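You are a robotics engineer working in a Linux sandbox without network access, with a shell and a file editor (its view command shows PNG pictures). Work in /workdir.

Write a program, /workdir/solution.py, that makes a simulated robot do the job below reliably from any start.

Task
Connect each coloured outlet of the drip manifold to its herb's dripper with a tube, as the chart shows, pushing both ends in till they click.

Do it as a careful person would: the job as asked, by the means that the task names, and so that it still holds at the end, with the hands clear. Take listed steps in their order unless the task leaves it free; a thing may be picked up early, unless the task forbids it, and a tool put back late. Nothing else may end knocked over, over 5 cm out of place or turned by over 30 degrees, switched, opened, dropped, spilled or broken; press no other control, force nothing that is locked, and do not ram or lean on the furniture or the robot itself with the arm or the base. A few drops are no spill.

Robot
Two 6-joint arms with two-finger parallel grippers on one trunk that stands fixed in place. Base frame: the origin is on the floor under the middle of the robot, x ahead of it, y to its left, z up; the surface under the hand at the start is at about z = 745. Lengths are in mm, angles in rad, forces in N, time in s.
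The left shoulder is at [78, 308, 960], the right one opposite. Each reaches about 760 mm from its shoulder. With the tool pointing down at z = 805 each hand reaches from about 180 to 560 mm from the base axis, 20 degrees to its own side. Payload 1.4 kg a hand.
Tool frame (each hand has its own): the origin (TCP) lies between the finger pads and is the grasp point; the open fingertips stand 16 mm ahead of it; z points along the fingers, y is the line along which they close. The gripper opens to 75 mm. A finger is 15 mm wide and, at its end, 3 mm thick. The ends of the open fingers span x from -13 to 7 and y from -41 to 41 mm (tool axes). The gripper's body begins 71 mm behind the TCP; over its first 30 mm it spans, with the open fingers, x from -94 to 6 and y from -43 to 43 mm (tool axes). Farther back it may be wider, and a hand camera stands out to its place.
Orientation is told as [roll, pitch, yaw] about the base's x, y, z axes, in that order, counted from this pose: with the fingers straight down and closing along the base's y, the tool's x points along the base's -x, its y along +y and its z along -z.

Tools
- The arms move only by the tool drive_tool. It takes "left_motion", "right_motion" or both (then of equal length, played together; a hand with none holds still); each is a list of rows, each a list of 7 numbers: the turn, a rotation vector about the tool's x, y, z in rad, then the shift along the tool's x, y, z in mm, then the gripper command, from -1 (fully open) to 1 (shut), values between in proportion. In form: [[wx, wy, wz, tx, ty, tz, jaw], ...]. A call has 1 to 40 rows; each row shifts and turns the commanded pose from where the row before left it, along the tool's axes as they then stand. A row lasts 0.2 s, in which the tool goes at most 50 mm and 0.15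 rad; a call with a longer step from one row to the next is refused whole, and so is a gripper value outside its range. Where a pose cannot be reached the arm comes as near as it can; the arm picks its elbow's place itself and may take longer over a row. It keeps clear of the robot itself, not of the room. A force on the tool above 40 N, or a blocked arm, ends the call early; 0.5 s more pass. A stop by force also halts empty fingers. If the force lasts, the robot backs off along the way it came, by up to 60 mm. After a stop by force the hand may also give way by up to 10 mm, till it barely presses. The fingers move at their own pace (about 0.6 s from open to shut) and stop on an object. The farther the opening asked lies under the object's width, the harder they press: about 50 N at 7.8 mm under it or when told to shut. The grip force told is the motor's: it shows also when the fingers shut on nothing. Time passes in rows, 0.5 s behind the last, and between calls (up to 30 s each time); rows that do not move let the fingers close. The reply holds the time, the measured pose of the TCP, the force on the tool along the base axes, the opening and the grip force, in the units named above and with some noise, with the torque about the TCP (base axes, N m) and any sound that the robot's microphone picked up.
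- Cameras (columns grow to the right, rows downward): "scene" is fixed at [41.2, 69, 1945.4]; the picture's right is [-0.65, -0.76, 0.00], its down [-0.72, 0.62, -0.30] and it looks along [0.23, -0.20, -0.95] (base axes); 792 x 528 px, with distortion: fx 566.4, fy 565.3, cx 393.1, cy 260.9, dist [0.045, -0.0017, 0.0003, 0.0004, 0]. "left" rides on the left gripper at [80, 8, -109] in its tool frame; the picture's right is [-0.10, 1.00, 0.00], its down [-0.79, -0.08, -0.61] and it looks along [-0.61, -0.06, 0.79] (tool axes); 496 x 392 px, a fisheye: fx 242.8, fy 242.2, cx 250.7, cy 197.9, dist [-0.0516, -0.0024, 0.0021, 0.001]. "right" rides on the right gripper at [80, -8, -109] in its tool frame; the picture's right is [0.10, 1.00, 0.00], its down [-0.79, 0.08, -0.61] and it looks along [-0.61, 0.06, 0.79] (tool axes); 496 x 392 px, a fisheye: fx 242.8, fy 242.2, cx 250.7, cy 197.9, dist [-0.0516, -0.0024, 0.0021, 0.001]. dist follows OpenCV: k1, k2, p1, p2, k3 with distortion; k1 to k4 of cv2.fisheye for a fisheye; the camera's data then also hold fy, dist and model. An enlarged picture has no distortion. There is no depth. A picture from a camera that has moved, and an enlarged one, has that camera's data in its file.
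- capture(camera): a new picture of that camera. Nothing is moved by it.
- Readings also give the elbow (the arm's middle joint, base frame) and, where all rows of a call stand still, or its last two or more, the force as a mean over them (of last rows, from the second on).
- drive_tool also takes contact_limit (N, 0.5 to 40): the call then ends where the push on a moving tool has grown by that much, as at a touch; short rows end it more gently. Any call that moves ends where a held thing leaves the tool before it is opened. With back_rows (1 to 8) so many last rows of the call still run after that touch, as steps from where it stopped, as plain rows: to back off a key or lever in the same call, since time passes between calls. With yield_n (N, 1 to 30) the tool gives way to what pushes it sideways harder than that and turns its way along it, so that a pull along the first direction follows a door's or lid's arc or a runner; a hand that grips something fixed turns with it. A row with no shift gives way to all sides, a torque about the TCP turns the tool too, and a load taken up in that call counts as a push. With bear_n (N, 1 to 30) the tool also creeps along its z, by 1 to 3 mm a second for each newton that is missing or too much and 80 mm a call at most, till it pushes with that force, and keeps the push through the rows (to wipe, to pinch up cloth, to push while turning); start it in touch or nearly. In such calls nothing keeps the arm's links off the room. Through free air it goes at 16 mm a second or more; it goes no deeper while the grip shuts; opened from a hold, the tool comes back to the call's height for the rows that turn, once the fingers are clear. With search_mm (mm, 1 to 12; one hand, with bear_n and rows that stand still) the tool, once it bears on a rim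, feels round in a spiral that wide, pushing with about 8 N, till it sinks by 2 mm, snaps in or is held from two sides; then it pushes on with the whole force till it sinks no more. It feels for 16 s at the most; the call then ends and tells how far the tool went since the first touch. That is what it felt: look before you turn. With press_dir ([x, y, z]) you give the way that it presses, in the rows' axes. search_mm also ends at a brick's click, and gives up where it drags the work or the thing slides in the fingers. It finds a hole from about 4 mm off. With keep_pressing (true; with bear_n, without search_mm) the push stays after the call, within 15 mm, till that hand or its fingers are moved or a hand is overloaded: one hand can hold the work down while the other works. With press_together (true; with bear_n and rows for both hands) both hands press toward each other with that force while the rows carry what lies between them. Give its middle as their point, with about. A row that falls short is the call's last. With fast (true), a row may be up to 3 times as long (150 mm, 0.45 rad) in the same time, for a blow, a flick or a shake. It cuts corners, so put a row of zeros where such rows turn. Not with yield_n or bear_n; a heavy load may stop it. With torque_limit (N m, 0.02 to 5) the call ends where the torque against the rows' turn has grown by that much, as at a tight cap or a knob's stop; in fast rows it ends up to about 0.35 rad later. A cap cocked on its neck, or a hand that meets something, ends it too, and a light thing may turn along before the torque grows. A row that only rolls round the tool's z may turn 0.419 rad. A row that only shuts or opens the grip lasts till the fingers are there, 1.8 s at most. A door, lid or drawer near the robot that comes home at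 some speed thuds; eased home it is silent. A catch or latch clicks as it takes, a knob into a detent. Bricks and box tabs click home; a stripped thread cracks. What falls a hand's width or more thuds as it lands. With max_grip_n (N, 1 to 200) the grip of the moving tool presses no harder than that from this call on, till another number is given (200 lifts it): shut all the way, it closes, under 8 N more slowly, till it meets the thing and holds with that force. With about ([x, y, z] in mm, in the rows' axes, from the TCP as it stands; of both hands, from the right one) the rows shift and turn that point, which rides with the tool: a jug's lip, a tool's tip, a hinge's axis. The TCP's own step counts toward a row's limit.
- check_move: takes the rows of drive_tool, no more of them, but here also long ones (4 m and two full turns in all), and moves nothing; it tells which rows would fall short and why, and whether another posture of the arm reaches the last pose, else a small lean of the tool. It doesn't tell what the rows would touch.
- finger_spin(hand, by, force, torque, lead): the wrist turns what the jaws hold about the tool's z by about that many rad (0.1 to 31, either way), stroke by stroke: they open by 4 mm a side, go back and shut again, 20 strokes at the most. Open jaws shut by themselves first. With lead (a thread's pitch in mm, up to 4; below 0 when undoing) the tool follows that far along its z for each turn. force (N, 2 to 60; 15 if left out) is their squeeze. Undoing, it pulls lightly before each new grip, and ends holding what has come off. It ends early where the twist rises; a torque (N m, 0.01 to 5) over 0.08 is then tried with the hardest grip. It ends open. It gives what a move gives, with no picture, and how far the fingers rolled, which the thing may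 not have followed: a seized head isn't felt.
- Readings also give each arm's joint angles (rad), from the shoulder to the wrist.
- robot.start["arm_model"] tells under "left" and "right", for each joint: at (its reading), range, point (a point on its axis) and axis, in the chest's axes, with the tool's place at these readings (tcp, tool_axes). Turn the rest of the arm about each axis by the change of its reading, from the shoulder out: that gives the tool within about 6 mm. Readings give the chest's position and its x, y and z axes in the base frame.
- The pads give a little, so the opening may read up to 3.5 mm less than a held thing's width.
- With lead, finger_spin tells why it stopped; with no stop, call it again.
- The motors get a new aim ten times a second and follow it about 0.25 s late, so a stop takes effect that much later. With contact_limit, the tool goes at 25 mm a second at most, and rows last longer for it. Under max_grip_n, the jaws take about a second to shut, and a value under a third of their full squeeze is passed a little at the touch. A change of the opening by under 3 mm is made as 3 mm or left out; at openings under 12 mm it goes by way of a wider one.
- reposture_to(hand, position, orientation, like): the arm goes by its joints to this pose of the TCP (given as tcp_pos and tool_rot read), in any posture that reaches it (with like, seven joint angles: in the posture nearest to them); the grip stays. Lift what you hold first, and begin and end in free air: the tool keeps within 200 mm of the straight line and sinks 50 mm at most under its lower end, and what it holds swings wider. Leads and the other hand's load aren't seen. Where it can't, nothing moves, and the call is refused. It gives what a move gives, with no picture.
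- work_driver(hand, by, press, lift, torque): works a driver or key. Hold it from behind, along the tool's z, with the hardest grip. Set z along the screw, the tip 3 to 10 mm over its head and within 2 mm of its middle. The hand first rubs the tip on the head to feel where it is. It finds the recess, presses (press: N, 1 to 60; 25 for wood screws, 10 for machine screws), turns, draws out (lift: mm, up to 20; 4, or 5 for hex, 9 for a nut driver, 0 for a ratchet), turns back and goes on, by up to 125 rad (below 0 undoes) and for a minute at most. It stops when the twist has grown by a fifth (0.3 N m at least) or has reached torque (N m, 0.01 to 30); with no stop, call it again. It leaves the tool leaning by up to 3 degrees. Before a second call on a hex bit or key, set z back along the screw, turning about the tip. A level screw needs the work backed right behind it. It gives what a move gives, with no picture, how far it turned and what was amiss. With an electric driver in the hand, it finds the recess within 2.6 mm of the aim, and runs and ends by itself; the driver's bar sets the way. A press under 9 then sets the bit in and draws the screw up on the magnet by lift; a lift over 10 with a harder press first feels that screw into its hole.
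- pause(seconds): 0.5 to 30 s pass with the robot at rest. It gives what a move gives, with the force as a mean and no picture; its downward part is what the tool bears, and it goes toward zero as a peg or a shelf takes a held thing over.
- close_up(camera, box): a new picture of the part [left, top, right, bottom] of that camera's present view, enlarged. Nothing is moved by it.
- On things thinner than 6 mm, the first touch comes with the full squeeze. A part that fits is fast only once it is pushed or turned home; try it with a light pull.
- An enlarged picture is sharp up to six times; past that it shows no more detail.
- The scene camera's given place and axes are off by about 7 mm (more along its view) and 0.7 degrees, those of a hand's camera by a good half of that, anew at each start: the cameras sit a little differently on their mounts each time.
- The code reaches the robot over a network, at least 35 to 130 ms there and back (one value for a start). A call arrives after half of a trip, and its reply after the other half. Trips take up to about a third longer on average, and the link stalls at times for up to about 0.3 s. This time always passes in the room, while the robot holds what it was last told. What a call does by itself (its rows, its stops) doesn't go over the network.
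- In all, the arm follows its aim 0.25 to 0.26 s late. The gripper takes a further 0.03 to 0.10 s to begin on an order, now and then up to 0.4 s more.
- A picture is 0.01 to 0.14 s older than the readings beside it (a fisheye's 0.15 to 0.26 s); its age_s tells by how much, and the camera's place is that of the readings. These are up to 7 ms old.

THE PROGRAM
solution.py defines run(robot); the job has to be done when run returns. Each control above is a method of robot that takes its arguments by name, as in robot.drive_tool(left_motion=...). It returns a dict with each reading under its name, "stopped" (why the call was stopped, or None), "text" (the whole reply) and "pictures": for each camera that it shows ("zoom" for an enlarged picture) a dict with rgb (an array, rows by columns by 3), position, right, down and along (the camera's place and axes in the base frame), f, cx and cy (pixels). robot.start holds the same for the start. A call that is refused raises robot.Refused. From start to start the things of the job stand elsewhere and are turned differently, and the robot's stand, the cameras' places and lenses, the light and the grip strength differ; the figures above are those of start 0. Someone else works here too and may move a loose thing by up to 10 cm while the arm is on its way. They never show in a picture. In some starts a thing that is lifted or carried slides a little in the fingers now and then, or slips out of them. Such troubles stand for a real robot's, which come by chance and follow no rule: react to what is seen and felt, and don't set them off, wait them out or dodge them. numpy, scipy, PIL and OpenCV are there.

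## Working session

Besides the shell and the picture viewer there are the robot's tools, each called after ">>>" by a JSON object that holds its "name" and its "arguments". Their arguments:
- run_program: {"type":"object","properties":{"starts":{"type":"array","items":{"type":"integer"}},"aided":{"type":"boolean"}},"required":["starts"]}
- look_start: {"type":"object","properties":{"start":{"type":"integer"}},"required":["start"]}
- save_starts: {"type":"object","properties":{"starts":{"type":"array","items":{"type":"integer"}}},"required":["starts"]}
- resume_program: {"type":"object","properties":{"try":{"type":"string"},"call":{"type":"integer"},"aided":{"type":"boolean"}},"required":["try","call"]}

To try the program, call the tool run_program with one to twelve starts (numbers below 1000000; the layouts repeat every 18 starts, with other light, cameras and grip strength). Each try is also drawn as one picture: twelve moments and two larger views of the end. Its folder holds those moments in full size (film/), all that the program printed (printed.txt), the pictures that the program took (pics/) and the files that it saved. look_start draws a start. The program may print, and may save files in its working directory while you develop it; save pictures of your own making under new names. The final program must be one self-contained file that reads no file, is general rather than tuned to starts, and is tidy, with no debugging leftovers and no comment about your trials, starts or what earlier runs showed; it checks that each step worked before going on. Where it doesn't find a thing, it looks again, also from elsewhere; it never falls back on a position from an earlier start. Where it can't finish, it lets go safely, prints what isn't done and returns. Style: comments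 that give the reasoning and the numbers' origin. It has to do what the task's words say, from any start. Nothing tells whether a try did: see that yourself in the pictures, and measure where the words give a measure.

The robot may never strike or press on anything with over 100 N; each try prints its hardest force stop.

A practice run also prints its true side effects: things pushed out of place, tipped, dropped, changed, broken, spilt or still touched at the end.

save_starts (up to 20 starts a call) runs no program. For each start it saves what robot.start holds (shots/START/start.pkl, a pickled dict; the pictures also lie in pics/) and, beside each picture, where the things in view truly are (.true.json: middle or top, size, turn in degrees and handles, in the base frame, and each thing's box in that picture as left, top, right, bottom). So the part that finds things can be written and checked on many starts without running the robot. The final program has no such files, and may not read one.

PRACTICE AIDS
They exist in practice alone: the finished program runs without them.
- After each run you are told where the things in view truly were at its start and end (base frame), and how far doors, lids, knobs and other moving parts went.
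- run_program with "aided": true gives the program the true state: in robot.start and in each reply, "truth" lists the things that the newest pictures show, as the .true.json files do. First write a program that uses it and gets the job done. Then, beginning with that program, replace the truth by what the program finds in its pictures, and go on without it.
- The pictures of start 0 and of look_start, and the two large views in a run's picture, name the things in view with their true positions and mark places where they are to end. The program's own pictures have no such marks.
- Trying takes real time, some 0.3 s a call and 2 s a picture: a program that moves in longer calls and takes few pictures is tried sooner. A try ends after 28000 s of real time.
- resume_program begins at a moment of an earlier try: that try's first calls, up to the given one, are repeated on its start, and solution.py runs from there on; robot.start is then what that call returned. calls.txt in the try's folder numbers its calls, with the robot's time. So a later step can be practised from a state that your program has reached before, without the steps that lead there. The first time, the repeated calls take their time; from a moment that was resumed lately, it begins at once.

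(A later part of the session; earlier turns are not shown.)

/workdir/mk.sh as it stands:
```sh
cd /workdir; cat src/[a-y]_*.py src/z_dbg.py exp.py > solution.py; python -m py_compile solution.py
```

```bash
cd /workdir; cat src/j_plug.py
```

```text
# ---------------------------------------------------------------- plugging

class Plugging(Handling):
    """Pivoting a held connector, pushing it home, and pulling one out again."""

    def __init__(self, robot):
        super().__init__(robot)
        self.stand = None      # where the held connector has been carried

    def see_both(self, arm, socket, top, guesses=None):
        """Looks at the held connector and the socket in one picture, so that the camera's errors cancel. Returns
        the socket's top."""
        view = self.see_held(arm, guesses or [self.held], top)
        guess, best = Pose(self.rig.t + top - self.rig(SOCKETS[socket]), self.rig.R), (0.35, top)
        for doubt in (1.5, 4.):
            reaches = np.array([1.7 * doubt, doubt, 1.2, 0.8, 0.5]) * view.pixels_per_mm(top)
            rig, quality, _ = fit_edges([view], rig_outline([socket], arm.hides()), guess, top,
                                        spread([doubt, doubt, doubt / 2], 0.2), reaches)
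            best = max(best, (quality, rig(SOCKETS[socket])), key=lambda fit: fit[0])
            if quality > 0.65:
                break
        quality, top = best; note('both', view, conn=arm.pose @ self.held, rig=Pose(self.rig.t + top - self.rig(SOCKETS[socket]), self.rig.R), tool=arm.pose, w=arm.width); print(f'     socket q {quality:.2f}', top - self.rig(SOCKETS[socket]), 'tip', tool_axes(azimuth_of(-arm.pose.R[:, 0])).T @ ((arm.pose @ self.held)(TIP) - top) * [-1, 1, -1])  #dbg
        return best[1]

    def find_top(self, arm, socket):
        """The top of the socket that the hand has come to: first by the whole rig, then from close by."""
        view = arm.look()
        rig = arm.sight_rig(view) or self.rig
        note('rig', view, rig=rig)  #dbg
        return self.see_both(arm, socket, rig(SOCKETS[socket]))

    def carry(self, arm, stand, goal, first):
        """Brings the held connector to the goal at a socket; first is where the tube's other end is plugged, if so.

        An arch may have sagged over the socket, so a plugged tube's end comes in from the far side and sweeps it back.
        """
        was, self.stand, self.attempt = self.stand, stand, goal
        say(f'  carry {stand.socket} yaw {wrap(stand.yaw) / DEG:.0f} az {wrap(stand.azimuth) / DEG:.0f} lean {lean_of(goal.R) / DEG:.0f} n={self.robot.n}', '' if first is None else f'need {tube_needed(self.room, first, *stand[:2]):.0f}')  #dbg
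        if was and was.socket == stand.socket and np.all(np.abs(wrap(np.subtract(was, stand)[1:])) < [25 * DEG, 8 * DEG]):
            arm.move(goal, speed=15)
        elif first is None:
            self.lower_toward(arm, goal, stand.azimuth, 300)
        else:
            spare = np.clip(255 - tube_needed(self.room, first, stand.socket, stand.yaw), 0, 45)
            sides = [goal] + [Pose(goal.t + spare * heading(a) + 10 * UP, goal.R) for a in np.arange(0, 360, 45) * DEG]
            clear = chord_distance(self.rig.inverse()([pose.t for pose in sides]), self.room.joined)
            costs = np.maximum(110 - clear, 0) / 25 + [norm(pose.t - goal.t) / 150 for pose in sides]
            self.swing(arm, first, cheapest(zip(costs, sides), lambda pose: self.room.cost(arm, pose, HELD_WIDTH))[1] or goal)
            arm.move(goal, speed=15)
        self.robot.film()  #dbg

    # ------------------------------------------------------------ setting the connector upright

    def pivot(self, arm, top, lean, wanted, depth):
        """Turns the connector between the pads toward the wanted slant. Returns the socket's top and the last push.

        With a light grip, the spigot's tip is held against the socket's side, at least depth mm under its top, while
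        the hand swings over it. The pads' friction is unknown, so the push grows by what each step has fallen short.
        """
        held, way = self.held, np.sign(slant_of(self.held) - wanted)
        ahead, R = way * heading(self.stand.yaw), tool_axes(self.stand.yaw, lean)
        hinge, lever = held([0, 0, -overhang_of(held)]), overhang_of(held) + SPIGOT_LENGTH
        rest = top + ahead * (SOCKET_SIZES[self.stand.socket][0] + 1.5)

        def at_tilt(tilt):      # while the connector leans, its face leaves room for the tip to lie deeper
            deep = depth + np.interp(tilt / DEG, [-10, 35], [0, 3])
            return rest - deep * UP + lever * (np.sin(tilt) * ahead + np.cos(tilt) * UP)

        tilt, last = way * (slant_of(held) - lean), max(way * (wanted - lean) - 4 * DEG, -18 * DEG)      # it springs back
        start = Pose(at_tilt(tilt) + 4 * ahead - R @ hinge, R)
        arm.move(raised(start, 14), speed=15)
        arm.settle(start, 1.8, speed=8)
        arm.grip(JAW_SHUT, max_grip_n=3)
        push, drift = 1., np.zeros(3)
        for _ in range(12):
            aim = at_tilt(max(tilt - 14 * DEG, last))
            aim[2] = (aim + at_tilt(tilt))[2] / 2      # a hand that rose ahead of the turn would lift the tip over the rim
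            arm.move(Pose(aim - drift - R @ hinge, R), speed=6, force=-push * ahead, at=hinge)
            short = (arm.pose(hinge) - aim) @ ahead
            tilt = np.arcsin(np.clip((arm.pose(hinge) - rest) @ ahead / lever, -1, 1))
            drift = np.clip(drift + 0.6 * (arm.pose(hinge) - at_tilt(tilt)), -5, 5)
            print(f'  pivot push {push:.1f} short {short:.1f} tilt {tilt / DEG:.0f}/{last / DEG:.0f} off', (arm.pose(hinge) - at_tilt(tilt)) @ tool_axes(self.stand.yaw) * [-1, 1, -1], f'give {arm.give(ahead, hinge):.1f}', self.robot.grip)  #dbg
            if tilt < last + 3 * DEG or push >= 7:      # a harder push only shifts the connector in the pads
                break
            push = float(np.clip(push + short / arm.give(ahead, hinge), 0, 7))
        arm.grip(JAW_SHUT, max_grip_n=200)
        arm.move(Pose(arm.pose.t + 3 * ahead, R), Pose(arm.pose.t + 3 * ahead + 14 * UP, R), speed=10, free=False)
        turned = [held_as(lean + way * (tilt + more * DEG)) for more in (4, 18)]
        turned = [Pose(hinge + overhang_of(held) * guess.z, guess.R) for guess in turned]
        return self.see_both(arm, self.stand.socket, top, turned + [held] if push > 0.5 else [held] + turned), push

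    def straighten(self, arm, stations, first, wanted, suits):
        """Takes the connector to the best of these stations and pivots it there till its slant suits."""
        _, stand, lean = best_pivoting(self.room, arm, stations, slant_of(self.held), wanted)
        if stand is None:
            raise Trouble('there is no socket to pivot the connector at')
        R, way = tool_axes(stand.yaw, lean), np.sign(slant_of(self.held) - wanted)
        beside = self.rig(SOCKETS[stand.socket]) + 18 * way * heading(stand.yaw) + 14 * UP
        self.carry(arm, stand, Pose(beside - R @ self.held(TIP), R), first)
        top, depth = self.find_top(arm, stand.socket), 5.5
        for _ in range(4):
            before = slant_of(self.held)
            top, push = self.pivot(arm, top, lean, wanted, depth)
            if suits(slant_of(self.held)):
                return
            unmoved = abs(slant_of(self.held) - before) < 5 * DEG
            depth += 1.5 * (unmoved and push < 1)      # the tip has passed over the socket
            lean = best_pivoting(self.room, arm, [(0, stand)], slant_of(self.held), wanted)[2]
            if lean is None or not holds_well(self.held, 2.5) or (unmoved and push >= 7):
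                break
        raise Trouble('the connector does not turn in the fingers')

    # ------------------------------------------------------------ pushing it home

    def touch(self, arm, point):
        """Sets the tip down at this point, and only then lets it push lightly: in free air, the push's lead would
        take it aside."""
        arm.settle(plug_pose(point, self.stand.yaw, self.held, 3.), 1., speed=10)
        down = plug_pose(point, self.stand.yaw, self.held, -4.)
        arm.move(down, down, down, speed=4, force=-UP * 6., at=self.held(TIP))

    def top_at_level(self, arm, top, level):
        """The socket's top by a new picture, given its height, or None if the picture does not bear that out.

        A picture tells little along its line of sight; here the height tells that.
        """
        before, seen = self.held, self.see_both(arm, self.stand.socket, top)
        ray = unit(top - self.room.calibration.camera(arm, arm.q).t)
        own_ray = arm.pose.R.T @ ray
        self.held = Pose(self.held.t - own_ray * ((self.held(TIP) - before(TIP)) @ own_ray), self.held.R)
        tip = (arm.pose @ self.held)(TIP)
        found = seen + ray * (level + (tip - arm.pose(before(TIP)))[2] - seen[2]) / ray[2]
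        print('  touch: top-tip', (found - tip) @ tool_axes(self.stand.yaw) * [-1, 1, -1], 'moved', found - top, self.robot.near(tip))  #dbg
        return found if norm(found - tip) < 11 and norm(found - top) < 9 else None

    def enter(self, arm, top, clicks):
        """Sets the spigot into the hole, where it sinks by 4 mm before the seal holds it back.

        The tip first touches the flat top beside the hole. That gives the height to tell the sinking by.
        """
        tip, level, yaw = self.held(TIP), None, self.stand.yaw
        sunk = lambda: level - arm.pose(tip)[2]
        for turn in range(8):
            beside = level is None
            self.touch(arm, top + beside * 6 * heading(yaw + (-1) ** turn * np.pi / 2))
            level = arm.pose(tip)[2] if beside else max(level, arm.pose(tip)[2] - 0.5)
            for stirred in (False, True):
                print(f'  entry drop {sunk():.1f}', self.robot.near(arm.pose(tip)))  #dbg
                if arm.clicks > clicks or 2.5 < sunk() < 7:
                    return
                found = self.top_at_level(arm, top, level + arm.pose.R[2] @ (self.held(TIP) - tip))
                top = top if found is None else found
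                miss = (top - (arm.pose @ self.held)(TIP)) * [1, 1, 0]
                if found is None or beside or norm(miss) > 3.5:
                    break
                if stirred and sunk() > 1.3 and norm(miss) < 2:
                    return
                if not stirred:      # friction holds the tip on the hole's edge unless the push leans toward the hole
                    leans = azimuth_of(miss) + np.array([0, 60, 120, 180, 240, 300, 0]) * DEG
                    arm.stir(plug_pose(top, yaw, self.held, -2.), [2.5 * heading(a) - 4 * UP for a in leans] + [-6 * UP], tip)
            arm.move(raised(arm.pose, 15 if found is None else 5), speed=10, free=False)
            if found is None or sunk() > 7 or (beside and abs(miss @ heading(yaw + np.pi / 2)) < 3):
                top, level = self.see_both(arm, self.stand.socket, top), None
            self.check_hold()
        raise Trouble('the spigot does not find the hole')

    def check_hold(self):
        """The hand's lean was chosen for the connector's slant, so that must not have changed."""
        if not holds_well(self.held, 2.5) or abs(slant_of(self.held) - lean_of(self.attempt.R)) > 10 * DEG:
            raise Trouble('the connector has moved in the fingers')

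    def plug(self, arm):
        """From a little above the socket to the click; then the hand lets go and backs off."""
        top, clicks = self.find_top(arm, self.stand.socket), arm.clicks
        self.check_hold()
        arm.move(plug_pose(top, self.stand.yaw, self.held, 7.), speed=15)
        top = self.see_both(arm, self.stand.socket, top)
        self.check_hold()
        self.enter(arm, top, clicks)
        entered, tip = arm.pose, self.held(TIP)
        try:
            for force in PUSHES:
                if arm.clicks == clicks:
                    arm.move(plug_pose(arm.pose(tip), self.stand.yaw, self.held, 0.), speed=10, force=-UP * force, at=tip)
                    print('  press', force, arm.force, self.robot.near(arm.pose.t))  #dbg
        finally:
            if arm.clicks > clicks:
                self.room.filled.add(self.stand.socket)
            # Before the fingers open, the push is taken off; the connector has gone in by 6 mm at most.
            arm.move(raised(entered, max(arm.pose.t[2] - entered.t[2], -6)), speed=12, force=-UP * 1., at=tip)
        if arm.clicks == clicks:
            raise Trouble('the connector does not click')
        self.see_both(arm, self.stand.socket, top); say(f'  plugged {self.stand.socket} n={self.robot.n} t={self.robot.t}')  #dbg
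        self.room.failures, self.attempt = [], None
        self.let_go(arm)

    def install(self, arm, stands, first=None):
        """Sets the held connector upright and plugs it in one of these stands. As long as it sits well in the hand,
        a failure is met with another station or yaw."""
        stations = loose_stations(self.room) if first is None else tethered_stations(self.room, first)
        self.stand = None
        for tries_left in range(5)[::-1]:
            try:
                least, stand, wanted = best_plugging(self.room, arm, stands)
                if stand is None:
                    raise Trouble('the socket cannot be reached')
                suits = lambda slant: slant < 33 * DEG and best_plugging(self.room, arm, stands, slant)[0] < least + 1
                if not suits(slant_of(self.held)):
                    self.straighten(arm, [(cost + 0.4, station) for cost, station in stations]
                                    + [(0 if first is None else 0.5, stand)], first, wanted, suits)
                staying = [(cost + 0.3 * (stand != self.stand), stand) for cost, stand in stands]
                stand = best_plugging(self.room, arm, staying, slant_of(self.held))[1]
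                self.carry(arm, stand, plug_pose(self.rig(SOCKETS[stand.socket]), stand.yaw, self.held, 16.), first)
                return self.plug(arm)
            except Trouble as trouble:
                say('  AGAIN', trouble, self.robot.n); self.robot.film()  #dbg
                if not tries_left or not self.attempt or self.stand.socket in self.room.filled or arm.width < 9:
                    raise
            self.note_failure()
            arm.grip(JAW_SHUT, max_grip_n=200)
            self.lift(arm, 35)
            self.see_held(arm, [self.held])
            if not holds_well(self.held, 2.5):
                raise Trouble('the connector has slid in the fingers')

    def unplug(self, arm, stand, slant):
        """Pulls the connector out of a socket, with a pull that grows till it comes."""
        held, arm.jaw = held_as(slant), jaw_for(40)
        self.attempt = plug_pose(self.rig(SOCKETS[stand.socket]), stand.yaw, held)
        self.travel(arm, raised(self.attempt, 50))
        pose = plug_pose((arm.sight_rig(arm.look()) or self.rig)(SOCKETS[stand.socket]), stand.yaw, held)
        arm.settle(pose, 1.5, speed=10)
        arm.grip(JAW_SHUT, max_grip_n=200)
        self.see_held(arm, [held])
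        if not holds_well(self.held, 1.):
            raise Trouble('the fingers get no good hold')
        pose, pops = arm.pose, arm.pops
        try:
            for force in (8., *PUSHES):
                if arm.pops == pops and arm.pose.t[2] < pose.t[2] + 0.3 * force + 8:
                    arm.move(raised(pose, 4), speed=10, force=UP * force, at=self.held(TIP))
        finally:
            if arm.pops > pops or arm.pose.t[2] > pose.t[2] + 18:
                self.room.filled.discard(stand.socket)
            arm.pops = pops      # this one was meant
        if stand.socket in self.room.filled:
            arm.move(pose, speed=10, free=False)
            self.let_go(arm)
            raise Trouble('the connector does not come out')
        arm.move(raised(pose, 35), speed=15, free=False)
        self.see_held(arm, [self.held])
```

```bash
cd /workdir; cat src/k_job.py src/z_dbg.py
```

```text
# ---------------------------------------------------------------- the job

# Places to look for loose tubes, in the rig's frame: beside its ends first, then all around it.
BESIDE = [(-10, 335), (-10, -335)]
ELSEWHERE = [(20, -110), (20, 110), (200, 400), (200, -400), (0, 520), (0, -520), (150, 110), (150, -110)]
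MOST_SETBACKS = 14      # for one tube; then the others go first


class Job(Plugging):
    """Finds the rig, reads the chart and connects one tube after the other."""

    def __init__(self, robot):
        super().__init__(robot)
        self.loose = []           # connectors of loose tubes, as last seen
        self.laid = {}            # for a socket, the azimuth in which its tube's free end should lie
        self.spoilt = []          # sockets and azimuths where a free end could not be had
        self.prospects = {}       # for a pair, what it would cost each arm to start its tube

    # ------------------------------------------------------------ getting to know the table

    def survey(self):
        """Finds the rig from above, then lets each hand see it in several postures to calibrate its arm."""
        for arm in self.arms:
            arm.drive(arm.path_through([PARKED], 45))
        scene = View(self.robot.capture(camera='scene')['pictures']['scene'])
        rig, clarity = search_rig(scene)
        print('rig', rig.t, clarity); self.robot.box = scene.box_around(rig([50, 0, 80]), 400)  #dbg
        self.room = Room(Calibration(rig))
        for arm in self.arms:
            arm.calibration = self.room.calibration
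        for arm, side in zip(self.arms, (1, -1)):
            for y, x, z, yaw, lean in ((110, 60, 205, 0, 5), (170, 20, 130, -100, 10), (-60, 70, 175, 50, 30),
                                       (150, 0, 120, 0, -25), (100, 20, 140, 80, 20)):
                poses = (Pose(self.rig([x, side * (y + out), z]), tool_axes(side * yaw * DEG, lean * DEG))
                         for out in np.arange(0, 400, 25))
                pose = next((pose for pose in poses if self.room.cost(arm, pose, 75.) < 0.5), None)
                if pose:
                    self.travel(arm, pose, TABLE + 200)
                    view = arm.look()
                    r = arm.sight_rig(view)
                    note('survey', view, rig=r)  #dbg
            self.look_for_loose([(-10, side * 335)])

    def look_for_loose(self, places):
        """Adds the loose tubes' connectors that are seen about these places."""
        within_reach = lambda point: any(norm((point - arm.kin.base)[:2]) < 540 for arm in self.arms)
        for x, y in places:
            target = self.rig([x, y, 0])
            try:
                arm, view = self.look_at(target, 0., arm=self.arms[int(y < 0)] if abs(y) > 300 else None)
            except Trouble:
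                continue
            for connector in self.connectors_in(arm, view, lambda p: within_reach(p) and norm(p - target) < 230):
                if all(norm(middle_of(connector) - middle_of(other)) > 13 for other in self.loose):
                    self.loose.append(connector)
        print('loose', [(*self.rig.inverse()(c.t).round().astype(int).tolist(), round(azimuth_of(-c.z) / DEG)) for c in self.loose])  #dbg

    # ------------------------------------------------------------ the first end

    def landings(self, room, first, second):
        """landing_costs, with some more beside other connectors and where it has gone wrong before."""
        costs = landing_costs(room.changed([first]), self.arms, first, second)
        for i, azimuth in enumerate(AZIMUTHS):
            middle = middle_of(landing(room, first, azimuth))
            costs[i] += tightness(min((norm(middle_of(c) - middle) for c in self.loose), default=np.inf), 0, 45)
        for socket, azimuth in self.spoilt:
            costs += (socket == first) * (0.7 + 1.5 * (np.abs(wrap(AZIMUTHS - azimuth)) < 12 * DEG))
        return costs

    def first_stands(self, room, pair):
        return [stand for first, second in (pair, pair[::-1])
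                for stand in starting_stands(room, first, self.landings(room, first, second))]

    def choose_tube(self, pairs, stands):
        """The arm and the loose connector for the first of these pairs, so that the later ones get theirs too.

        Also tells whether that connector has to be moved to a better place first.
        """
        room = self.room
        for pair in pairs:
            if pair == pairs[0] or pair not in self.prospects:
                options = stands if pair == pairs[0] else self.first_stands(room, pair)
                self.prospects[pair] = [starting_cost(room, arm, options) for arm in self.arms]
            room = room.changed(pair)
        taking = np.array([[best_grasp(self.room, arm, c)[0] for c in self.loose] for arm in self.arms])
        sides = np.array([self.rig.inverse()(c.t)[1] for c in self.loose])
        moving = np.where(np.outer([1, -1], sides) > 0, 7., 30.)      # a tube is hardly moved to the other side
        starting = np.array([self.prospects[pair] for pair in pairs]).T
        # The more arches stand, the worse is a long way over them with a hanging tube.
        carrying = np.array([(1 + 0.4 * (len(self.room.joined) + i)) * ((sides - SOCKETS[list(pair), 1].mean()) / 400) ** 2
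                             for i, pair in enumerate(pairs)])
        costs = np.minimum(starting[:, :, None] + np.minimum(taking, moving)[:, None, :] + carrying, 100.)
        chosen = dict(zip(*linear_sum_assignment(costs.min(0) - 100. * (np.arange(len(pairs)) == 0)[:, None])))
        if 0 not in chosen or costs[:, 0, chosen[0]].min() >= 100:
            raise Trouble('no loose tube is within reach')
        which = costs[:, 0, chosen[0]].argmin()
        return self.arms[which], self.loose.pop(chosen[0]), taking[which, chosen[0]] == np.inf

    def start_tube(self, pairs, setbacks):
        """Plugs a loose tube in at one socket of the first pair; one that lies badly is only moved for now."""
        if setbacks or not self.loose:
            self.loose = []
            self.look_for_loose(BESIDE)
            if setbacks % 3 == 2 or len(self.loose) < len(pairs):
                self.look_for_loose(ELSEWHERE)
        stands = self.first_stands(self.room, pairs[0])
        arm, connector, lies_badly = self.choose_tube(pairs, stands)
        say('TUBE', pairs[0], arm.hand, np.round(self.prospects[pairs[0]], 1), self.rig.inverse()(connector.t), self.robot.n, self.robot.t)  #dbg
        if lies_badly:
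            self.move_end(connector)
            self.loose = []
        else:
            self.take(arm, connector)
            self.install_first(arm, stands)

    def install_first(self, arm, stands):
        try:
            self.install(arm, stands)
        finally:
            if self.stand:
                self.laid[self.stand.socket] = self.stand.azimuth + 0.35 * wrap(self.stand.yaw - self.stand.azimuth)

    def move_end(self, connector, first=None):
        """Takes a connector that lies badly in any way, and puts it down in a better place."""
        arm = min(self.arms, key=lambda arm: any_grasp(self.room, arm, connector)[0])
        say('MOVE', arm.hand, self.robot.n)  #dbg
        self.take(arm, connector, for_plugging=False)
        self.put_down(arm, first)

    def put_down(self, arm, first):
        """Lays the held end where it can be taken well; first is where the tube's other end is plugged in, if so."""
        if first is None:
            bed, pose = best_bed(self.room, arm, self.arms, self.held, self.loose)
        else:
            costs = self.landings(self.room, first, self.partner(first))
            now = azimuth_of(arm.pose.t - self.rig(SOCKETS[first]))
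            costs = (np.roll(costs, 1) + costs + np.roll(costs, -1)) / 3 + np.minimum(laying_costs(self.room, first), 4) \
                + (wrap(AZIMUTHS - now) / (150 * DEG)) ** 2
            beds = [(min(cost, 50), landing(self.room, first, azimuth)) for cost, azimuth in zip(costs, AZIMUTHS)]
            bed, pose = best_release(self.room, arm, self.held, [bed for bed in beds if lands_freely(self.room, bed[1])])
        if pose is None:
            raise Trouble('there is no place to put the tube')
        say('  put down at', self.rig.inverse()(bed.t), round(azimuth_of(-bed.z) / DEG), self.robot.n)  #dbg
        self.attempt = pose
        if first is None:
            self.lower_toward(arm, pose, azimuth_of(-bed.z), 340)
        else:
            self.laid[first] = azimuth_of(bed.z)
            self.swing(arm, first, pose)
        self.attempt = None
        self.let_go(arm)

    # ------------------------------------------------------------ the second end

    def partner(self, socket):
        return next(sum(pair) - socket for pair in self.room.pairs if socket in pair)

    def find_free_end(self, first, arm):
        """The other connector of the tube that is plugged in at first. The tube leads from its tail to the socket."""
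        anchor = self.rig(SOCKETS[first])

        def lay_there_before(c):
            return any(norm(middle_of(c) - middle_of(other)) < 14 and c.z @ other.z > 0.8 for other in self.loose)

        def is_new(c):
            """Within the tube's length of the plug, and none of the loose tubes' connectors."""
            return norm(c([0, 0, -60]) - anchor) < 240 and np.abs(self.rig.inverse()(c.t)[1]) < 250 + 200 * (c.z[2] < -0.2) \
                and not lay_there_before(c)

        def unlike(c):
            out = (middle_of(c) - anchor) * [1, 1, 0]
            askew = norm(cross(unit(out), c.z * [1, 1, 0])) + 2 * max(0., -unit(out) @ c.z)
            return max(0., norm(out) - 270) / 25 + max(0., 170 - norm(out)) / 120 + 1.5 * askew + 0.3 * (c.z[2] > -0.2) \
                + 2 * lay_there_before(c)

        seen = []
        for turn, reach in ((0, 1), (0, 0.5), (60, 0.9), (-60, 0.9), (120, 0.9), (-120, 0.9), (180, 0.9)):
            azimuth = self.laid[first] + turn * DEG
            target = anchor + reach * SPAN[first >= COUNT] * heading(azimuth)
            try:
                arm, view = self.look_at(np.array([*target[:2], TABLE]), azimuth + np.pi, arm=arm)
            except Trouble:
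                continue
            seen += self.connectors_in(arm, view, lambda point: norm((point - anchor)[:2]) < 350)
            print('  candidates', [(round(float(unlike(c)), 1), *self.rig.inverse()(c.t).round().astype(int).tolist()) for c in seen])  #dbg
            if min(map(unlike, seen), default=1) < 1:
                return min(seen, key=unlike)
        return min(filter(is_new, seen), key=unlike, default=None)

    def finish_tube(self, first, setbacks):
        """Takes the free end of the tube that is plugged in at first and plugs it in. Where that cannot be done or
        keeps failing, the end is moved, and as a last resort the tube is pulled out and laid anew."""
        second = self.partner(first)
        finishing = {arm: finishing_cost(self.room, arm, first, second) for arm in self.arms}
        cost = lambda arm, c: best_grasp(self.room, arm, c)[0] + finishing[arm]
        expected = landing(self.room, first, self.laid[first])
        connector = self.find_free_end(first, min(self.arms, key=lambda arm: min(cost(arm, expected), 9 + finishing[arm])))
        if connector is None or setbacks % 5 == 4 or min(finishing.values()) == np.inf:
            return self.lay_again(first, second)
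        arm = min(self.arms, key=lambda arm: cost(arm, connector))
        d = connector.t - self.rig(SOCKETS[first]); say(' E2', arm.hand, self.robot.n, 'landed', round(norm(d[:2])), 'err', round(wrap(azimuth_of(d) - self.laid[first]) / DEG), 'tilt', round(tilt_of(connector) / DEG), 'askew', round(wrap(azimuth_of(connector.z) - azimuth_of(d)) / DEG), 'cost', round(cost(arm, connector), 1))  #dbg
        self.laid[first] = azimuth_of(connector.t - self.rig(SOCKETS[first]))
        if cost(arm, connector) < np.inf:
            self.take(arm, connector)
            return self.install(arm, tethered_stands(self.room, first, second), first)
        if min(any_grasp(self.room, arm, connector)[0] for arm in self.arms) == np.inf:
            return self.lay_again(first, second)
        self.spoilt.append((first, self.laid[first]))
        self.move_end(connector, first)

    def lay_again(self, first, second):
        self.spoilt.append((first, self.laid[first]))
        room = self.room.changed(emptied=[first])
        room.failures, stands = self.room.failures, self.first_stands(room, (first, second))
        holds = [((turn / (25 * DEG)) ** 2, Stand(first, self.laid[first] + turn, self.laid[first]))
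                 for turn in np.arange(-70, 71, 10) * DEG]
        pulls = {arm: best_plugging(room, arm, holds) for arm in self.arms}
        cost, arm = cheapest([(pulls[arm][0], arm) for arm in self.arms], lambda arm: min(starting_cost(room, arm, stands), 50))
        if arm is None:
            raise Trouble('the tube cannot be pulled out')
        say('RELAY', arm.hand, cost, self.robot.n)  #dbg
        self.unplug(arm, *pulls[arm][1:])
        self.install_first(arm, stands)

    # ------------------------------------------------------------ all of it

    def recover(self, pair):
        """After a step that failed: whatever the hand still holds is put down, and the hand goes up.

        A loose tube is let go on the table only: dropped, it might end on the floor. Where the way up is barred, the
        camera has caught under an arch, and the hand backs out toward its palm's side.
        """
        arm, plugged = self.working, self.room.filled & set(pair)
        self.note_failure()
        for tries in range(5 if arm else 0):
            try:
                if tries:
                    arm.move(Pose(arm.pose.t - 25 * tries * unit(arm.pose.R[:, 0] * [1, 1, 0]), arm.pose.R), speed=15, free=False)
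                if self.held and arm.width > 1.5 and not self.grips_plug(arm) and tries < 4:
                    arm.grip(JAW_SHUT, max_grip_n=200 if arm.width > 9 else 25)
                    self.lift(arm, 30)
                    self.put_down(arm, min(plugged, default=None))
                else:
                    self.let_go(arm)
                return arm.move(self.above(arm, arm.pose, CLEAR_HEIGHT), speed=25)
            except Trouble as trouble:
                say('  recover:', trouble, self.robot.n)  #dbg
                self.note_failure()

    def grips_plug(self, arm):
        return any(norm(arm.pose(PINCH) - self.rig(SOCKETS[i]) - OVERHANG * UP) < 15 for i in self.room.filled)

    def inspect(self):
        """Looks whether the plugs are still in their sockets."""
        say('POP inspection')  #dbg

    def connect_all(self):
        """The inner tubes go first, so that the hand always has a free side; one that is half done before all."""
        pairs = sorted(self.room.pairs, key=lambda pair: min(abs(SOCKETS[pair[0], 1]) * 99, abs(SOCKETS[pair[1], 1]) + 0.1 * abs(SOCKETS[pair[0], 1]) + 1))
        setbacks = dict.fromkeys(pairs, 0)
        while True:
            if any(arm.pops for arm in self.arms):
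                self.inspect()
                for arm in self.arms:
                    arm.pops = 0
            waiting = [pair for pair in pairs if pair not in self.room.joined and setbacks[pair] < MOST_SETBACKS]
            if not waiting:
                return
            pair = max(waiting, key=lambda pair: len(self.room.filled & set(pair)))
            plugged, count = self.room.filled & set(pair), len(self.room.filled)
            try:
                if plugged:
                    self.finish_tube(*plugged, setbacks[pair])
                else:
                    self.start_tube(waiting, setbacks[pair])
            except Trouble as trouble:
                say('TROUBLE', trouble, self.robot.n); self.robot.film(); self.robot.trouble()  #dbg
                self.recover(pair)
            setbacks[pair] += len(self.room.filled) <= count

import pickle, time as _time
np.set_printoptions(precision=1, suppress=True, linewidth=200)
LOG = []; NOTES = []; TEXT = []
import builtins
def print(*a): TEXT.append(' '.join(map(str, a)))
def say(*a):
    print(*a)
    if any(k in str(a[0]) for k in ('TROUBLE','AGAIN','RELAY','MOVE','recover','END','POP','READ')): builtins.print(*a)
class Enough(Exception): pass
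class Spy:
    def __init__(s, robot, pics=False):
        s._r = robot; s.start = robot.start; s.Refused = robot.Refused; s._pics = pics; s.truth = []; s.n = 0; s.t = 0; s.box = None; s.grip = None; s.troubles = 0
        LOG.append(('start', {}, dict(robot.start)))
    def __getattr__(s, name):
        def f(**k):
            r = getattr(s._r, name)(**k); s.n += 1; s.t = r.get('time', s.t)
            if 'truth' in r: s.truth = r['truth']
            if 'left_gripper_force' in r: s.grip = (r['left_gripper_force'], r['right_gripper_force'])
            LOG.append((name, k, {a: b for a, b in r.items() if s._pics or a != 'pictures'}))
            odd = [f'{a}={b}' for a, b in r.items() if (a == 'stopped' and b) or not (a.startswith(('left_', 'right_', 'chest')) or a in ('stopped', 'text', 'pictures', 'time', 'truth') or 'allow a turn' in a)]
            odd = [o for o in odd if not o.startswith(('taken', 'stopped in row', 'stops so far')) and 'times; it has' not in o]
            if odd and name != 'check_move': print('     #', s.n, str(odd)[:260])
            return r
        return f
    def film(s):
        if s.box: note('scene', View(s.close_up(camera='scene', box=s.box)['pictures']['zoom']))
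    def hanging(s, arm):
        if not s.truth: return
        s.capture(camera='scene'); R=tool_axes(azimuth_of(-arm.pose.R[:,0]))
        print('  hanging', [((np.array(t['centre'])-arm.pose.t)@R*[-1,1,-1]).round().tolist()+[t['centre'][2]] for t in s.truth if 'conn' in t['name'] and 60<norm((np.array(t['centre'])-arm.pose.t)[:2])<260 and abs(t['centre'][2]-752)>1.5 and t['centre'][2] not in (807,855)])
    def trouble(s):
        s.troubles += 1
        if s.troubles > MAX_TROUBLES: raise Enough()
    def near(s, p):
        c = [t for t in s.truth if 'conn' in t['name']]
        if not c: return None
        t = min(c, key=lambda t: norm(np.array(t['centre']) - p)); return t['centre'], t.get('yaw'), t.get('tilt')
def note(tag, view, **k):
    d = dict(view.__dict__); d.pop('soft'); d['rgb'] = cv2.imencode('.png', view.rgb)[1]
    NOTES.append((tag, len(LOG) - 1, d, {a: ((b.t, b.R) if isinstance(b, Pose) else [(c.t, c.R) for c in b] if a == 'conns' else b) for a, b in k.items()}))
def save_log():
    open('dbg.txt', 'w').write('\n'.join(TEXT))
    pickle.dump(LOG, open('log.pkl', 'wb')); pickle.dump(NOTES, open('notes.pkl', 'wb'))
```

```bash
cd /workdir; sh mk.sh; cat t13.py | head -70; cat dev.py; cat lg.sh
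```

```text
exec(open('/workdir/dev.py').read())
from multiprocessing import Pool
class R: pass
RIG=[(284,-194),(284,-154),(338,-2),(328,-200),(328,-196),(268,-190),(379,48),(280,-248),(328,2),(282,-128),(326,0),(230,-104),(330,4),(329,98),(230,-172),(334,-10),(282,-142),(274,-154)]
M=[1,0,4,2,3,6,5]
ORDER=list(map(int,sys.argv[1]))
def one(s):
    r=R(); r.start=start(s); arms=[Arm(r,h) for h in HANDS]; cal=Calibration(Pose([*RIG[s],745])); room=Room(cal,[(o,7+d) for o,d in enumerate(M)]); t=time.time()
    for a in arms: a.calibration=cal
    out=f'{s} {RIG[s]}'; tot=[]
    d=lambda a:f'{wrap(a)/DEG:.0f}'
    for o in ORDER:
        pair=(o,7+M[o]); LC={f:landing_costs(room.changed([f]),arms,f,sum(pair)-f) for f in pair}
        stands=sum([starting_stands(room,f,LC[f]) for f in pair],[]); LS=loose_stations(room)
        P={a:(best_plugging(room,a,stands),best_pivoting(room,a,LS,76*DEG,PUSH_SLANT)) for a in arms}
        a=min(arms,key=lambda a:P[a][0][0]+P[a][1][0]); (c,st,sl),(cp,sp,lean)=P[a]; other=max(v[0][0]+v[1][0] for v in P.values()); tot.append(c+cp)
        if st is None or sp is None: out+=f'\n   {o}: none'
        else:
            f=st.socket; sec=sum(pair)-f; r2=room.changed([f]); L=st.azimuth+0.35*wrap(st.yaw-st.azimuth); e=landing(room,f,L)
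            a2=min(arms,key=lambda a:min(best_grasp(r2,a,e)[0],7)+finishing_cost(r2,a,f,sec)); c2,s2,sl2=best_plugging(r2,a2,tethered_stands(r2,f,sec)); c3,s3,_=best_pivoting(r2,a2,tethered_stations(r2,f),GRASP_SLANT,PUSH_SLANT)
            out+=f'\n   {o}: {c+cp:.1f} ({other:.1f}) {a.hand[0]} piv {sp.socket} y{d(sp.yaw)} a{d(sp.azimuth)} [{cp:.1f}] plug {f} y{d(st.yaw)} a{d(st.azimuth)} s{d(sl)} [{best_plugging(room,a,[(0,st)])[0]:.1f}] -> {a2.hand[0]} L{d(L)} g{best_grasp(r2,a2,e)[0]:.1f}'
            if s2 and s3: out+=f' piv {s3.socket} y{d(s3.yaw)} [{c3:.1f}] plug {sec} y{d(s2.yaw)} s{d(sl2)} [{c2:.1f}] need {tube_needed(room,f,sec,s2.yaw):.0f}'
        room=room.changed(pair)
    return out+f'  t={time.time()-t:.0f}' if os.environ.get('V') else f'{s} '+' '.join(f'{x:4.1f}' for x in tot)+f' = {sum(tot):.1f}'
with Pool(2) as P:
    for o in P.map(one,list(map(int,sys.argv[2:])),1): print(o)
import sys,glob,json,pickle,time,os
for _f in sorted(glob.glob('/workdir/src/[a-y]_*.py')): exec(compile(open(_f).read(),_f,'exec'))
np.set_printoptions(precision=2, suppress=True, linewidth=170)
from mont import mont
def start(s): return pickle.load(open(f'/workdir/shots/{s}/start.pkl','rb'))
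def rundir(r):
    if r=='last': return sorted(glob.glob('/workdir/runs/*'))[-1]
    r=str(r); a,_,b=r.partition(':'); return sorted(glob.glob(f'/workdir/runs/{int(a):03d}_start{b or chr(42)}'))[0]
def loadpic(f):
    c=json.load(open(f[:-4]+'.json'))
    for k in ('position','right','down','along','dist'):
        if k in c: c[k]=np.array(c[k],float)
    c['rgb']=np.array(Image.open(f).convert('RGB')); return c
def pic(r,n,cam=''): return loadpic(glob.glob(f'{rundir(r)}/pics/{n:03d}_{cam}*.png')[0])
def truth(s):
    C={}
    for f in glob.glob(f'/workdir/shots/{s}/pics/*.true.json'):
        for t in json.load(open(f))['things']:
            if t['name']=='tube connector': C[tuple(t['centre'])]=t['yaw']
    return C
def log(r): return pickle.load(open(rundir(r)+'/log.pkl','rb'))
def rpy2R(r): return Rotation.from_euler('xyz', r).as_matrix() @ np.diag([-1.,1,-1])
def draw(v, things, s=2):
    im = cv2.resize(v.rgb, None, fx=s, fy=s, interpolation=cv2.INTER_CUBIC)
    for X, col in things:
        for u in v.project(X).reshape(-1,2):
            if np.all(np.abs(u)<3000): cv2.circle(im, (int(round((u[0] + .5) * s * 4 - 2)), int(round((u[1] + .5) * s * 4 - 2))), 4, col, -1, cv2.LINE_AA, 2)
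    return im
def mkview(d):
    v=View.__new__(View); v.__dict__=dict(d); v.rgb=cv2.imdecode(d['rgb'],1); v.soft=cv2.GaussianBlur(v.rgb.astype(np.float32),(0,0),0.7); return v
def notes(r,want=None,raw=False):
    out=[]
    for tag,n,d,k in pickle.load(open(rundir(r)+'/notes.pkl','rb')):
        if want and not want((tag,n)): continue
        v=d if raw else mkview(d)
        out.append((tag,n,v,{a:(Pose(*b) if isinstance(b,tuple) and len(b)==2 and np.shape(b[1])==(3,3) else b) for a,b in k.items()}))
    return out
def show_note(nt,s=1):
    tag,n,v,k=nt; th=[]
    if k.get('conn') is not None: th+=[(g[0][g[2]>0],(255,0,255)) for g in connector_outline()(v,k['conn'])]+[(k['conn']([[0,0,10]]),(255,255,0))]
    for c in k.get('conns',[]): th+=[(g[0][g[2]>0],(255,0,255)) for g in connector_outline()(v,Pose(*c))]
    if k.get('rig') is not None: X=rig_outline(range(14))(v,k['rig'])[0][0]; th.append((X[v.shows(X)],(0,255,0)))
    if k.get('tool') is not None: th.append((k['tool']([[5,sg*k.get('w',13)/2,z] for sg in(-1,1) for z in(16,8,0)]),(255,128,0)))
    im=draw(v,th,s); cv2.putText(im,f'{n} {tag}',(4,22),0,0.8,(255,255,0),2); return im
# sh lg.sh run_start from to : compact log
cut -c1-${4:-170} runs/$1/dbg.txt | grep -v "^ *# [0-9]* \[.stops so far" | sed -n "$2,$3p" | grep -v "socket q 0.[6-9]\|socket q 1" | sed 's/\.0,/,/g; s/\.0\]/]/g; s/np.float64//g; s/; the commanded pose is.*//; s/  */ /g; s/left hand out of reach, approached as far as the arm can/OOR/; s/right hand out of reach, approached as far as the arm can/OOR/'
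```

```bash
cd /workdir; time OMP_NUM_THREADS=1 V=1 python t13.py 3420615 2 13 7 6
```

```text
2 (338, -2)
   3: 2.0 (2.1) r piv 2 y60 a60 [0.0] plug 3 y110 a105 s20 [0.0] -> l L107 g0.0 piv 0 y-90 [0.0] plug 9 y-125 s20 [0.0] need 113
   4: 2.3 (2.9) l piv 0 y40 a40 [0.0] plug 4 y-70 a-100 s20 [0.0] -> r L-89 g0.0 piv 13 y102 [0.1] plug 10 y128 s20 [1.5] need 187
   2: 4.6 (6.2) l piv 0 y40 a40 [0.0] plug 11 y-100 a-120 s28 [2.1] -> r L-113 g0.3 piv 13 y90 [0.0] plug 2 y-41 s28 [0.9] need 139
   0: 1.2 (2.6) l piv 0 y40 a40 [0.0] plug 8 y90 a95 s2 [1.0] -> l L93 g0.0 piv 0 y-11 [0.1] plug 0 y-1 s20 [0.1] need 90
   6: 1.4 (3.0) r piv 6 y-60 a-60 [0.0] plug 12 y-90 a-95 s2 [1.2] -> r L-93 g0.0 piv 5 y-19 [0.1] plug 6 y1 s20 [0.1] need 90
   1: 4.5 (14.8) l piv 7 y0 a65 [2.1] plug 7 y90 a105 s20 [0.3] -> l L100 g0.1 piv 1 y46 [1.4] plug 1 y56 s20 [0.5] need 125
   5: 4.6 (inf) r piv 13 y0 a-65 [2.1] plug 13 y-90 a-105 s20 [0.3] -> r L-100 g0.1 piv 5 y-46 [1.4] plug 5 y-56 s20 [0.6] need 125  t=8
13 (329, 98)
   3: 2.1 (3.0) r piv 4 y80 a80 [0.0] plug 3 y110 a105 s20 [0.0] -> l L107 g0.0 piv 0 y-90 [0.0] plug 9 y-115 s20 [0.0] need 124
   4: 4.7 (6.5) l piv 0 y40 a40 [0.0] plug 10 y-140 a-135 s11 [1.3] -> r L-137 g0.4 piv 5 y47 [0.0] plug 4 y58 s20 [0.1] need 118
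   2: 3.9 (6.1) l piv 0 y40 a40 [0.0] plug 11 y-110 a-115 s20 [0.4] -> l L-113 g1.2 piv 6 y42 [0.0] plug 2 y-71 s20 [0.9] need 144
   0: 0.7 (inf) l piv 0 y40 a40 [0.0] plug 8 y100 a110 s11 [0.3] -> l L106 g0.0 piv 1 y39 [0.1] plug 0 y-51 s20 [0.1] need 125
   6: 0.6 (0.9) l piv 6 y-80 a-80 [0.0] plug 6 y-80 a-80 s20 [0.0] -> r L-80 g0.0 piv 13 y113 [0.3] plug 12 y131 s20 [0.3] need 152
   1: 2.7 (17.8) l piv 7 y100 a100 [0.3] plug 7 y100 a105 s20 [0.2] -> l L103 g0.3 piv 1 y46 [1.4] plug 1 y56 s20 [0.5] need 125
   5: 5.7 (13.6) r piv 13 y0 a-65 [2.1] plug 13 y-90 a-95 s2 [1.5] -> r L-93 g0.0 piv 5 y-46 [1.4] plug 5 y-46 s28 [0.6] need 127  t=7
7 (280, -248)
   3: 6.8 (10.4) r piv 0 y80 a80 [0.0] plug 3 y100 a100 s20 [0.0] -> l L100 g2.1 piv 0 y-90 [0.0] plug 9 y-75 s28 [3.3] need 179
   4: 5.6 (inf) r piv 0 y80 a80 [0.0] plug 4 y-80 a-105 s28 [0.7] -> r L-96 g1.2 piv 6 y50 [0.4] plug 10 y-92 s20 [0.7] need 159
   2: 3.3 (14.9) r piv 0 y80 a80 [0.0] plug 11 y-110 a-115 s11 [0.5] -> r L-113 g0.7 piv 6 y42 [0.0] plug 2 y-71 s20 [0.9] need 144
   0: 0.7 (2.5) r piv 6 y-80 a-80 [0.0] plug 8 y110 a110 s20 [0.0] -> l L110 g0.0 piv 0 y-11 [0.4] plug 0 y-71 s20 [0.3] need 152
   6: 0.6 (inf) r piv 6 y-80 a-80 [0.0] plug 12 y-110 a-120 s20 [0.0] -> r L-116 g0.3 piv 6 y31 [0.1] plug 6 y31 s20 [0.1] need 100
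   1: 4.5 (9.0) r piv 7 y100 a100 [0.2] plug 7 y100 a100 s20 [0.2] -> l L100 g0.0 piv 1 y26 [2.1] plug 1 y46 s11 [2.0] need 127
   5: 4.0 (inf) r piv 13 y-100 a-100 [0.2] plug 13 y-120 a-125 s20 [0.2] -> r L-123 g0.3 piv 5 y-46 [2.1] plug 5 y-66 s11 [1.2] need 132  t=8
6 (379, 48)
   3: 1.9 (2.0) l piv 0 y-100 a-100 [0.0] plug 9 y-130 a-140 s11 [0.3] -> l L-136 g0.0 piv 0 y-42 [0.0] plug 3 y35 s20 [0.0] need 108
   4: 3.9 (6.7) l piv 0 y40 a40 [0.0] plug 10 y-140 a-135 s2 [2.0] -> r L-137 g0.1 piv 5 y47 [0.0] plug 4 y-12 s20 [0.1] need 131
   2: 5.3 (7.0) l piv 0 y40 a40 [0.0] plug 11 y-100 a-120 s28 [2.3] -> r L-113 g0.3 piv 13 y90 [0.0] plug 2 y-21 s28 [1.4] need 153
   0: 1.1 (inf) l piv 0 y40 a40 [0.0] plug 8 y90 a100 s2 [0.9] -> l L96 g0.0 piv 0 y-11 [0.0] plug 0 y-31 s20 [0.0] need 100
   6: 1.1 (1.9) r piv 6 y-60 a-60 [0.0] plug 6 y-70 a-85 s20 [0.0] -> r L-80 g0.1 piv 13 y113 [0.3] plug 12 y121 s20 [0.5] need 166
   1: 3.3 (16.5) l piv 7 y100 a100 [0.9] plug 7 y100 a110 s20 [0.3] -> l L106 g0.0 piv 1 y46 [1.4] plug 1 y56 s20 [0.5] need 125
   5: 4.7 (29.9) r piv 13 y0 a-65 [2.1] plug 13 y-90 a-100 s11 [0.5] -> r L-96 g0.0 piv 5 y-46 [1.4] plug 5 y-56 s20 [0.6] need 125  t=7
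real	0m15.974s
user	0m29.811s
sys	0m0.097s
```

>>> {"name": "run_program", "arguments": {"starts": [13,7,0], "aided": true}}

```text
start 13: the program ran to its end; ended at 1427 s after 1038 calls; force stops 1, the hardest at 40 N; side effects: none; picture: runs/034_start13/film.png
truly, at the start (base frame, mm): drip tube middle [430.0, 398.0, 749.0]; tube connector middle [274.0, 366.0, 752.0], turned -82.0 degrees; drip tube middle [504.0, -215.0, 749.0]; tube connector middle [344.0, -223.0, 752.0], turned -87.0 degrees; tube connector middle [664.0, -208.0, 752.0], turned -87.0 degrees; drip tube middle [470.0, 422.0, 751.0]; tube connector middle [318.0, 471.0, 752.0], turned -99.0 degrees; tube connector middle [610.0, 348.0, 752.0], turned -127.0 degrees; drip tube middle [482.0, -265.0, 749.0]; tube connector middle [322.0, -269.0, 752.0], turned -88.0 degrees; tube connector middle [642.0, -261.0, 752.0], turned -88.0 degrees; drip tube middle [543.0, 489.0, 749.0]; tube connector middle [384.0, 508.0, 752.0], turned -97.0 degrees; tube connector middle [702.0, 468.0, 752.0], turned -97.0 degrees; drip tube middle [452.0, -345.0, 749.0]; tube connector middle [292.0, -342.0, 752.0], turned -91.0 degrees
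truly, at the end (base frame, mm): drip tube middle [391.0, 106.0, 895.0]; tube connector middle [435.0, 26.0, 855.0], turned 168.0 degrees; tube connector middle [330.0, 156.0, 807.0], turned 110.0 degrees; drip tube middle [366.0, -93.0, 891.0]; tube connector middle [435.0, -122.0, 855.0], turned -169.0 degrees; tube connector middle [330.0, -12.0, 807.0], turned 18.0 degrees; drip tube middle [370.0, 289.0, 896.0]; tube connector middle [435.0, 322.0, 855.0], turned -106.0 degrees; tube connector middle [330.0, 212.0, 807.0], turned -135.0 degrees; drip tube middle [378.0, -58.0, 914.0]; tube connector middle [330.0, -68.0, 807.0], turned -149.0 degrees; tube connector middle [435.0, -48.0, 855.0], turned -145.0 degrees; drip tube middle [365.0, 84.0, 907.0]; tube connector middle [435.0, 100.0, 855.0], turned 136.0 degrees; tube connector middle [330.0, 44.0, 807.0], turned 149.0 degrees; drip tube middle [409.0, 108.0, 875.0]
MOVE left 106
TROUBLE stopped in row 2 (left hand): the force on the tool passed its limit at 40 N (the readings are from after the stop); the commanded pose is now the measured one 111
MOVE left 128
TROUBLE the connector is not where it was seen 132
MOVE left 149
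TROUBLE the connector is not where it was seen 156
MOVE left 174
TROUBLE the connector is not where it was seen 178
RELAY left 3.1786778383694845 196
TROUBLE the hand does not get down to the connector 496
END 14 cpu 90

start 7: the program ran to its end; ended at 1861 s after 1300 calls; force stops 1, the hardest at 40 N; side effects: none; picture: runs/034_start7/film.png
truly, at the start (base frame, mm): drip tube middle [458.0, 89.0, 749.0]; tube connector middle [302.0, 54.0, 752.0], turned -77.0 degrees; tube connector middle [615.0, 124.0, 752.0], turned -77.0 degrees; drip tube middle [479.0, -575.0, 749.0]; tube connector middle [322.0, -543.0, 752.0], turned -102.0 degrees; tube connector middle [635.0, -608.0, 752.0], turned -102.0 degrees; drip tube middle [375.0, 132.0, 749.0]; tube connector middle [217.0, 118.0, 752.0], turned -91.0 degrees; tube connector middle [530.0, 170.0, 752.0], turned -73.0 degrees; drip tube middle [375.0, -606.0, 749.0]; tube connector middle [215.0, -599.0, 752.0], turned -92.0 degrees; tube connector middle [535.0, -613.0, 752.0], turned -93.0 degrees; drip tube middle [456.0, 175.0, 749.0]; tube connector middle [301.0, 137.0, 752.0], turned -77.0 degrees; tube connector middle [612.0, 211.0, 752.0], turned -76.0 degrees; drip tube middle [438.0, -673.0, 749.0]
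truly, at the end (base frame, mm): drip tube middle [458.0, 89.0, 749.0]; tube connector middle [303.0, 49.0, 752.0], turned -74.0 degrees; tube connector middle [614.0, 125.0, 752.0], turned -77.0 degrees; drip tube middle [479.0, -575.0, 749.0]; tube connector middle [322.0, -543.0, 752.0], turned -102.0 degrees; tube connector middle [635.0, -608.0, 752.0], turned -102.0 degrees; drip tube middle [380.0, -116.0, 815.0]; tube connector middle [319.0, -60.0, 756.0], turned -122.0 degrees; tube connector middle [474.0, -74.0, 821.0], turned -32.0 degrees; drip tube middle [375.0, -606.0, 749.0]; tube connector middle [215.0, -599.0, 752.0], turned -92.0 degrees; tube connector middle [535.0, -613.0, 752.0], turned -93.0 degrees; drip tube middle [427.0, 72.0, 753.0]; tube connector middle [299.0, 115.0, 752.0], turned 127.0 degrees; tube connector middle [567.0, -3.0, 752.0], turned 64.0 degrees; drip tube middle [303.0, -37.0, 777.0]
  AGAIN the connector has moved in the fingers 71
TROUBLE the connector has slid in the fingers 75
  AGAIN the connector does not turn in the fingers 229
  AGAIN the connector does not turn in the fingers 272
  AGAIN a pose is out of reach 308
  AGAIN a pose is out of reach 339
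  AGAIN a pose is out of reach 349
TROUBLE a pose is out of reach 350
MOVE left 382
TROUBLE the connector is not where it was seen 387
MOVE left 420
RELAY right 7.569625453824113 459
MOVE right 514
TROUBLE the connector is not where it was seen 523
  recover: stopped in row 1 (right hand): the force on the tool passed its limit at 40 N (the readings are from after the stop); the commanded pose is now the measured one 525
RELAY right 9.845358189088422 549
RELAY right 9.37366183625713 613
RELAY right 9.9105951791918 669
RELAY right 10.28930438531741 719
RELAY right 10.606367499146913 765
RELAY right 11.135508149705954 859
RELAY right 13.217425449154986 922
RELAY right 11.865298751332071 968
  AGAIN stopped in row 20 (right hand): the held thing left the tool; the commanded pose is now the measured one 980
TROUBLE stopped in row 20 (right hand): the held thing left the tool; the commanded pose is now the measured one 981
TROUBLE the hand does not get down to the connector 1004
TROUBLE the hand does not get down to the connector 1059
  AGAIN the connector does not turn in the fingers 1150
TROUBLE the connector has slid in the fingers 1154
  AGAIN the connector does not turn in the fingers 1273
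  AGAIN stopped in row 4 (right hand): the held thing left the tool; the commanded pose is now the measured one 1298
TROUBLE stopped in row 4 (right hand): the held thing left the tool; the commanded pose is now the measured one 1299
END 0 cpu 137

start 0: the program ran to its end; ended at 1413 s after 957 calls; force stops 2, the hardest at 40 N; side effects: none; picture: runs/034_start0/film.png
truly, at the start (base frame, mm): drip tube middle [465.0, 140.0, 749.0]; tube connector middle [311.0, 96.0, 752.0], turned -74.0 degrees; tube connector middle [619.0, 182.0, 752.0], turned -75.0 degrees; drip tube middle [449.0, -487.0, 749.0]; tube connector middle [289.0, -492.0, 752.0], turned -88.0 degrees; tube connector middle [609.0, -481.0, 752.0], turned -88.0 degrees; drip tube middle [371.0, 148.0, 749.0]; tube connector middle [212.0, 133.0, 752.0], turned -85.0 degrees; tube connector middle [528.0, 179.0, 752.0], turned -77.0 degrees; drip tube middle [449.0, -537.0, 749.0]; tube connector middle [290.0, -554.0, 752.0], turned -84.0 degrees; tube connector middle [609.0, -520.0, 752.0], turned -84.0 degrees; drip tube middle [478.0, 215.0, 749.0]; tube connector middle [318.0, 202.0, 752.0], turned -85.0 degrees; tube connector middle [637.0, 227.0, 752.0], turned -85.0 degrees; drip tube middle [446.0, -629.0, 749.0]
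truly, at the end (base frame, mm): drip tube middle [332.0, -158.0, 837.0]; tube connector middle [280.0, -201.0, 807.0], turned -12.0 degrees; tube connector middle [468.0, -162.0, 820.0], turned -118.0 degrees; drip tube middle [449.0, -487.0, 749.0]; tube connector middle [289.0, -495.0, 752.0], turned -85.0 degrees; tube connector middle [609.0, -481.0, 752.0], turned -88.0 degrees; drip tube middle [316.0, -234.0, 881.0]; tube connector middle [385.0, -274.0, 855.0], turned -92.0 degrees; tube connector middle [280.0, -144.0, 807.0], turned 28.0 degrees; drip tube middle [449.0, -533.0, 749.0]; tube connector middle [290.0, -553.0, 752.0], turned -79.0 degrees; tube connector middle [609.0, -520.0, 752.0], turned -84.0 degrees; drip tube middle [478.0, 215.0, 749.0]; tube connector middle [318.0, 204.0, 752.0], turned -88.0 degrees; tube connector middle [638.0, 226.0, 752.0], turned -86.0 degrees; drip tube middle [364.0, -234.0, 864.0]
RELAY right 7.73687334529574 125
  AGAIN stopped in row 3 (right hand): the held thing left the tool; the commanded pose is now the measured one 193
TROUBLE stopped in row 3 (right hand): the held thing left the tool; the commanded pose is now the measured one 194
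TROUBLE the connector is not where it was seen 366
  AGAIN stopped in row 3 (right hand): the held thing left the tool; the commanded pose is now the measured one 410
TROUBLE stopped in row 3 (right hand): the held thing left the tool; the commanded pose is now the measured one 411
  AGAIN stopped in row 3 (right hand): the held thing left the tool; the commanded pose is now the measured one 580
TROUBLE stopped in row 3 (right hand): the held thing left the tool; the commanded pose is now the measured one 581
MOVE right 590
TROUBLE stopped in row 3 (right hand): the force on the tool passed its limit at 40 N (the readings are from after the stop); the commanded pose is now the measured one 593
RELAY right 8.535337725457179 602
  AGAIN stopped in row 3 (right hand): the held thing left the tool; the commanded pose is now the measured one 670
TROUBLE stopped in row 3 (right hand): the held thing left the tool; the commanded pose is now the measured one 671
RELAY right 10.102724562075512 680
MOVE right 718
  AGAIN the connector does not turn in the fingers 768
TROUBLE the connector has slid in the fingers 772
RELAY right 10.084072549635955 784
  AGAIN the connector does not click 817
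  AGAIN the connector does not turn in the fingers 878
TROUBLE the connector has slid in the fingers 882
TROUBLE the connector is not where it was seen 956
END 6 cpu 125
```

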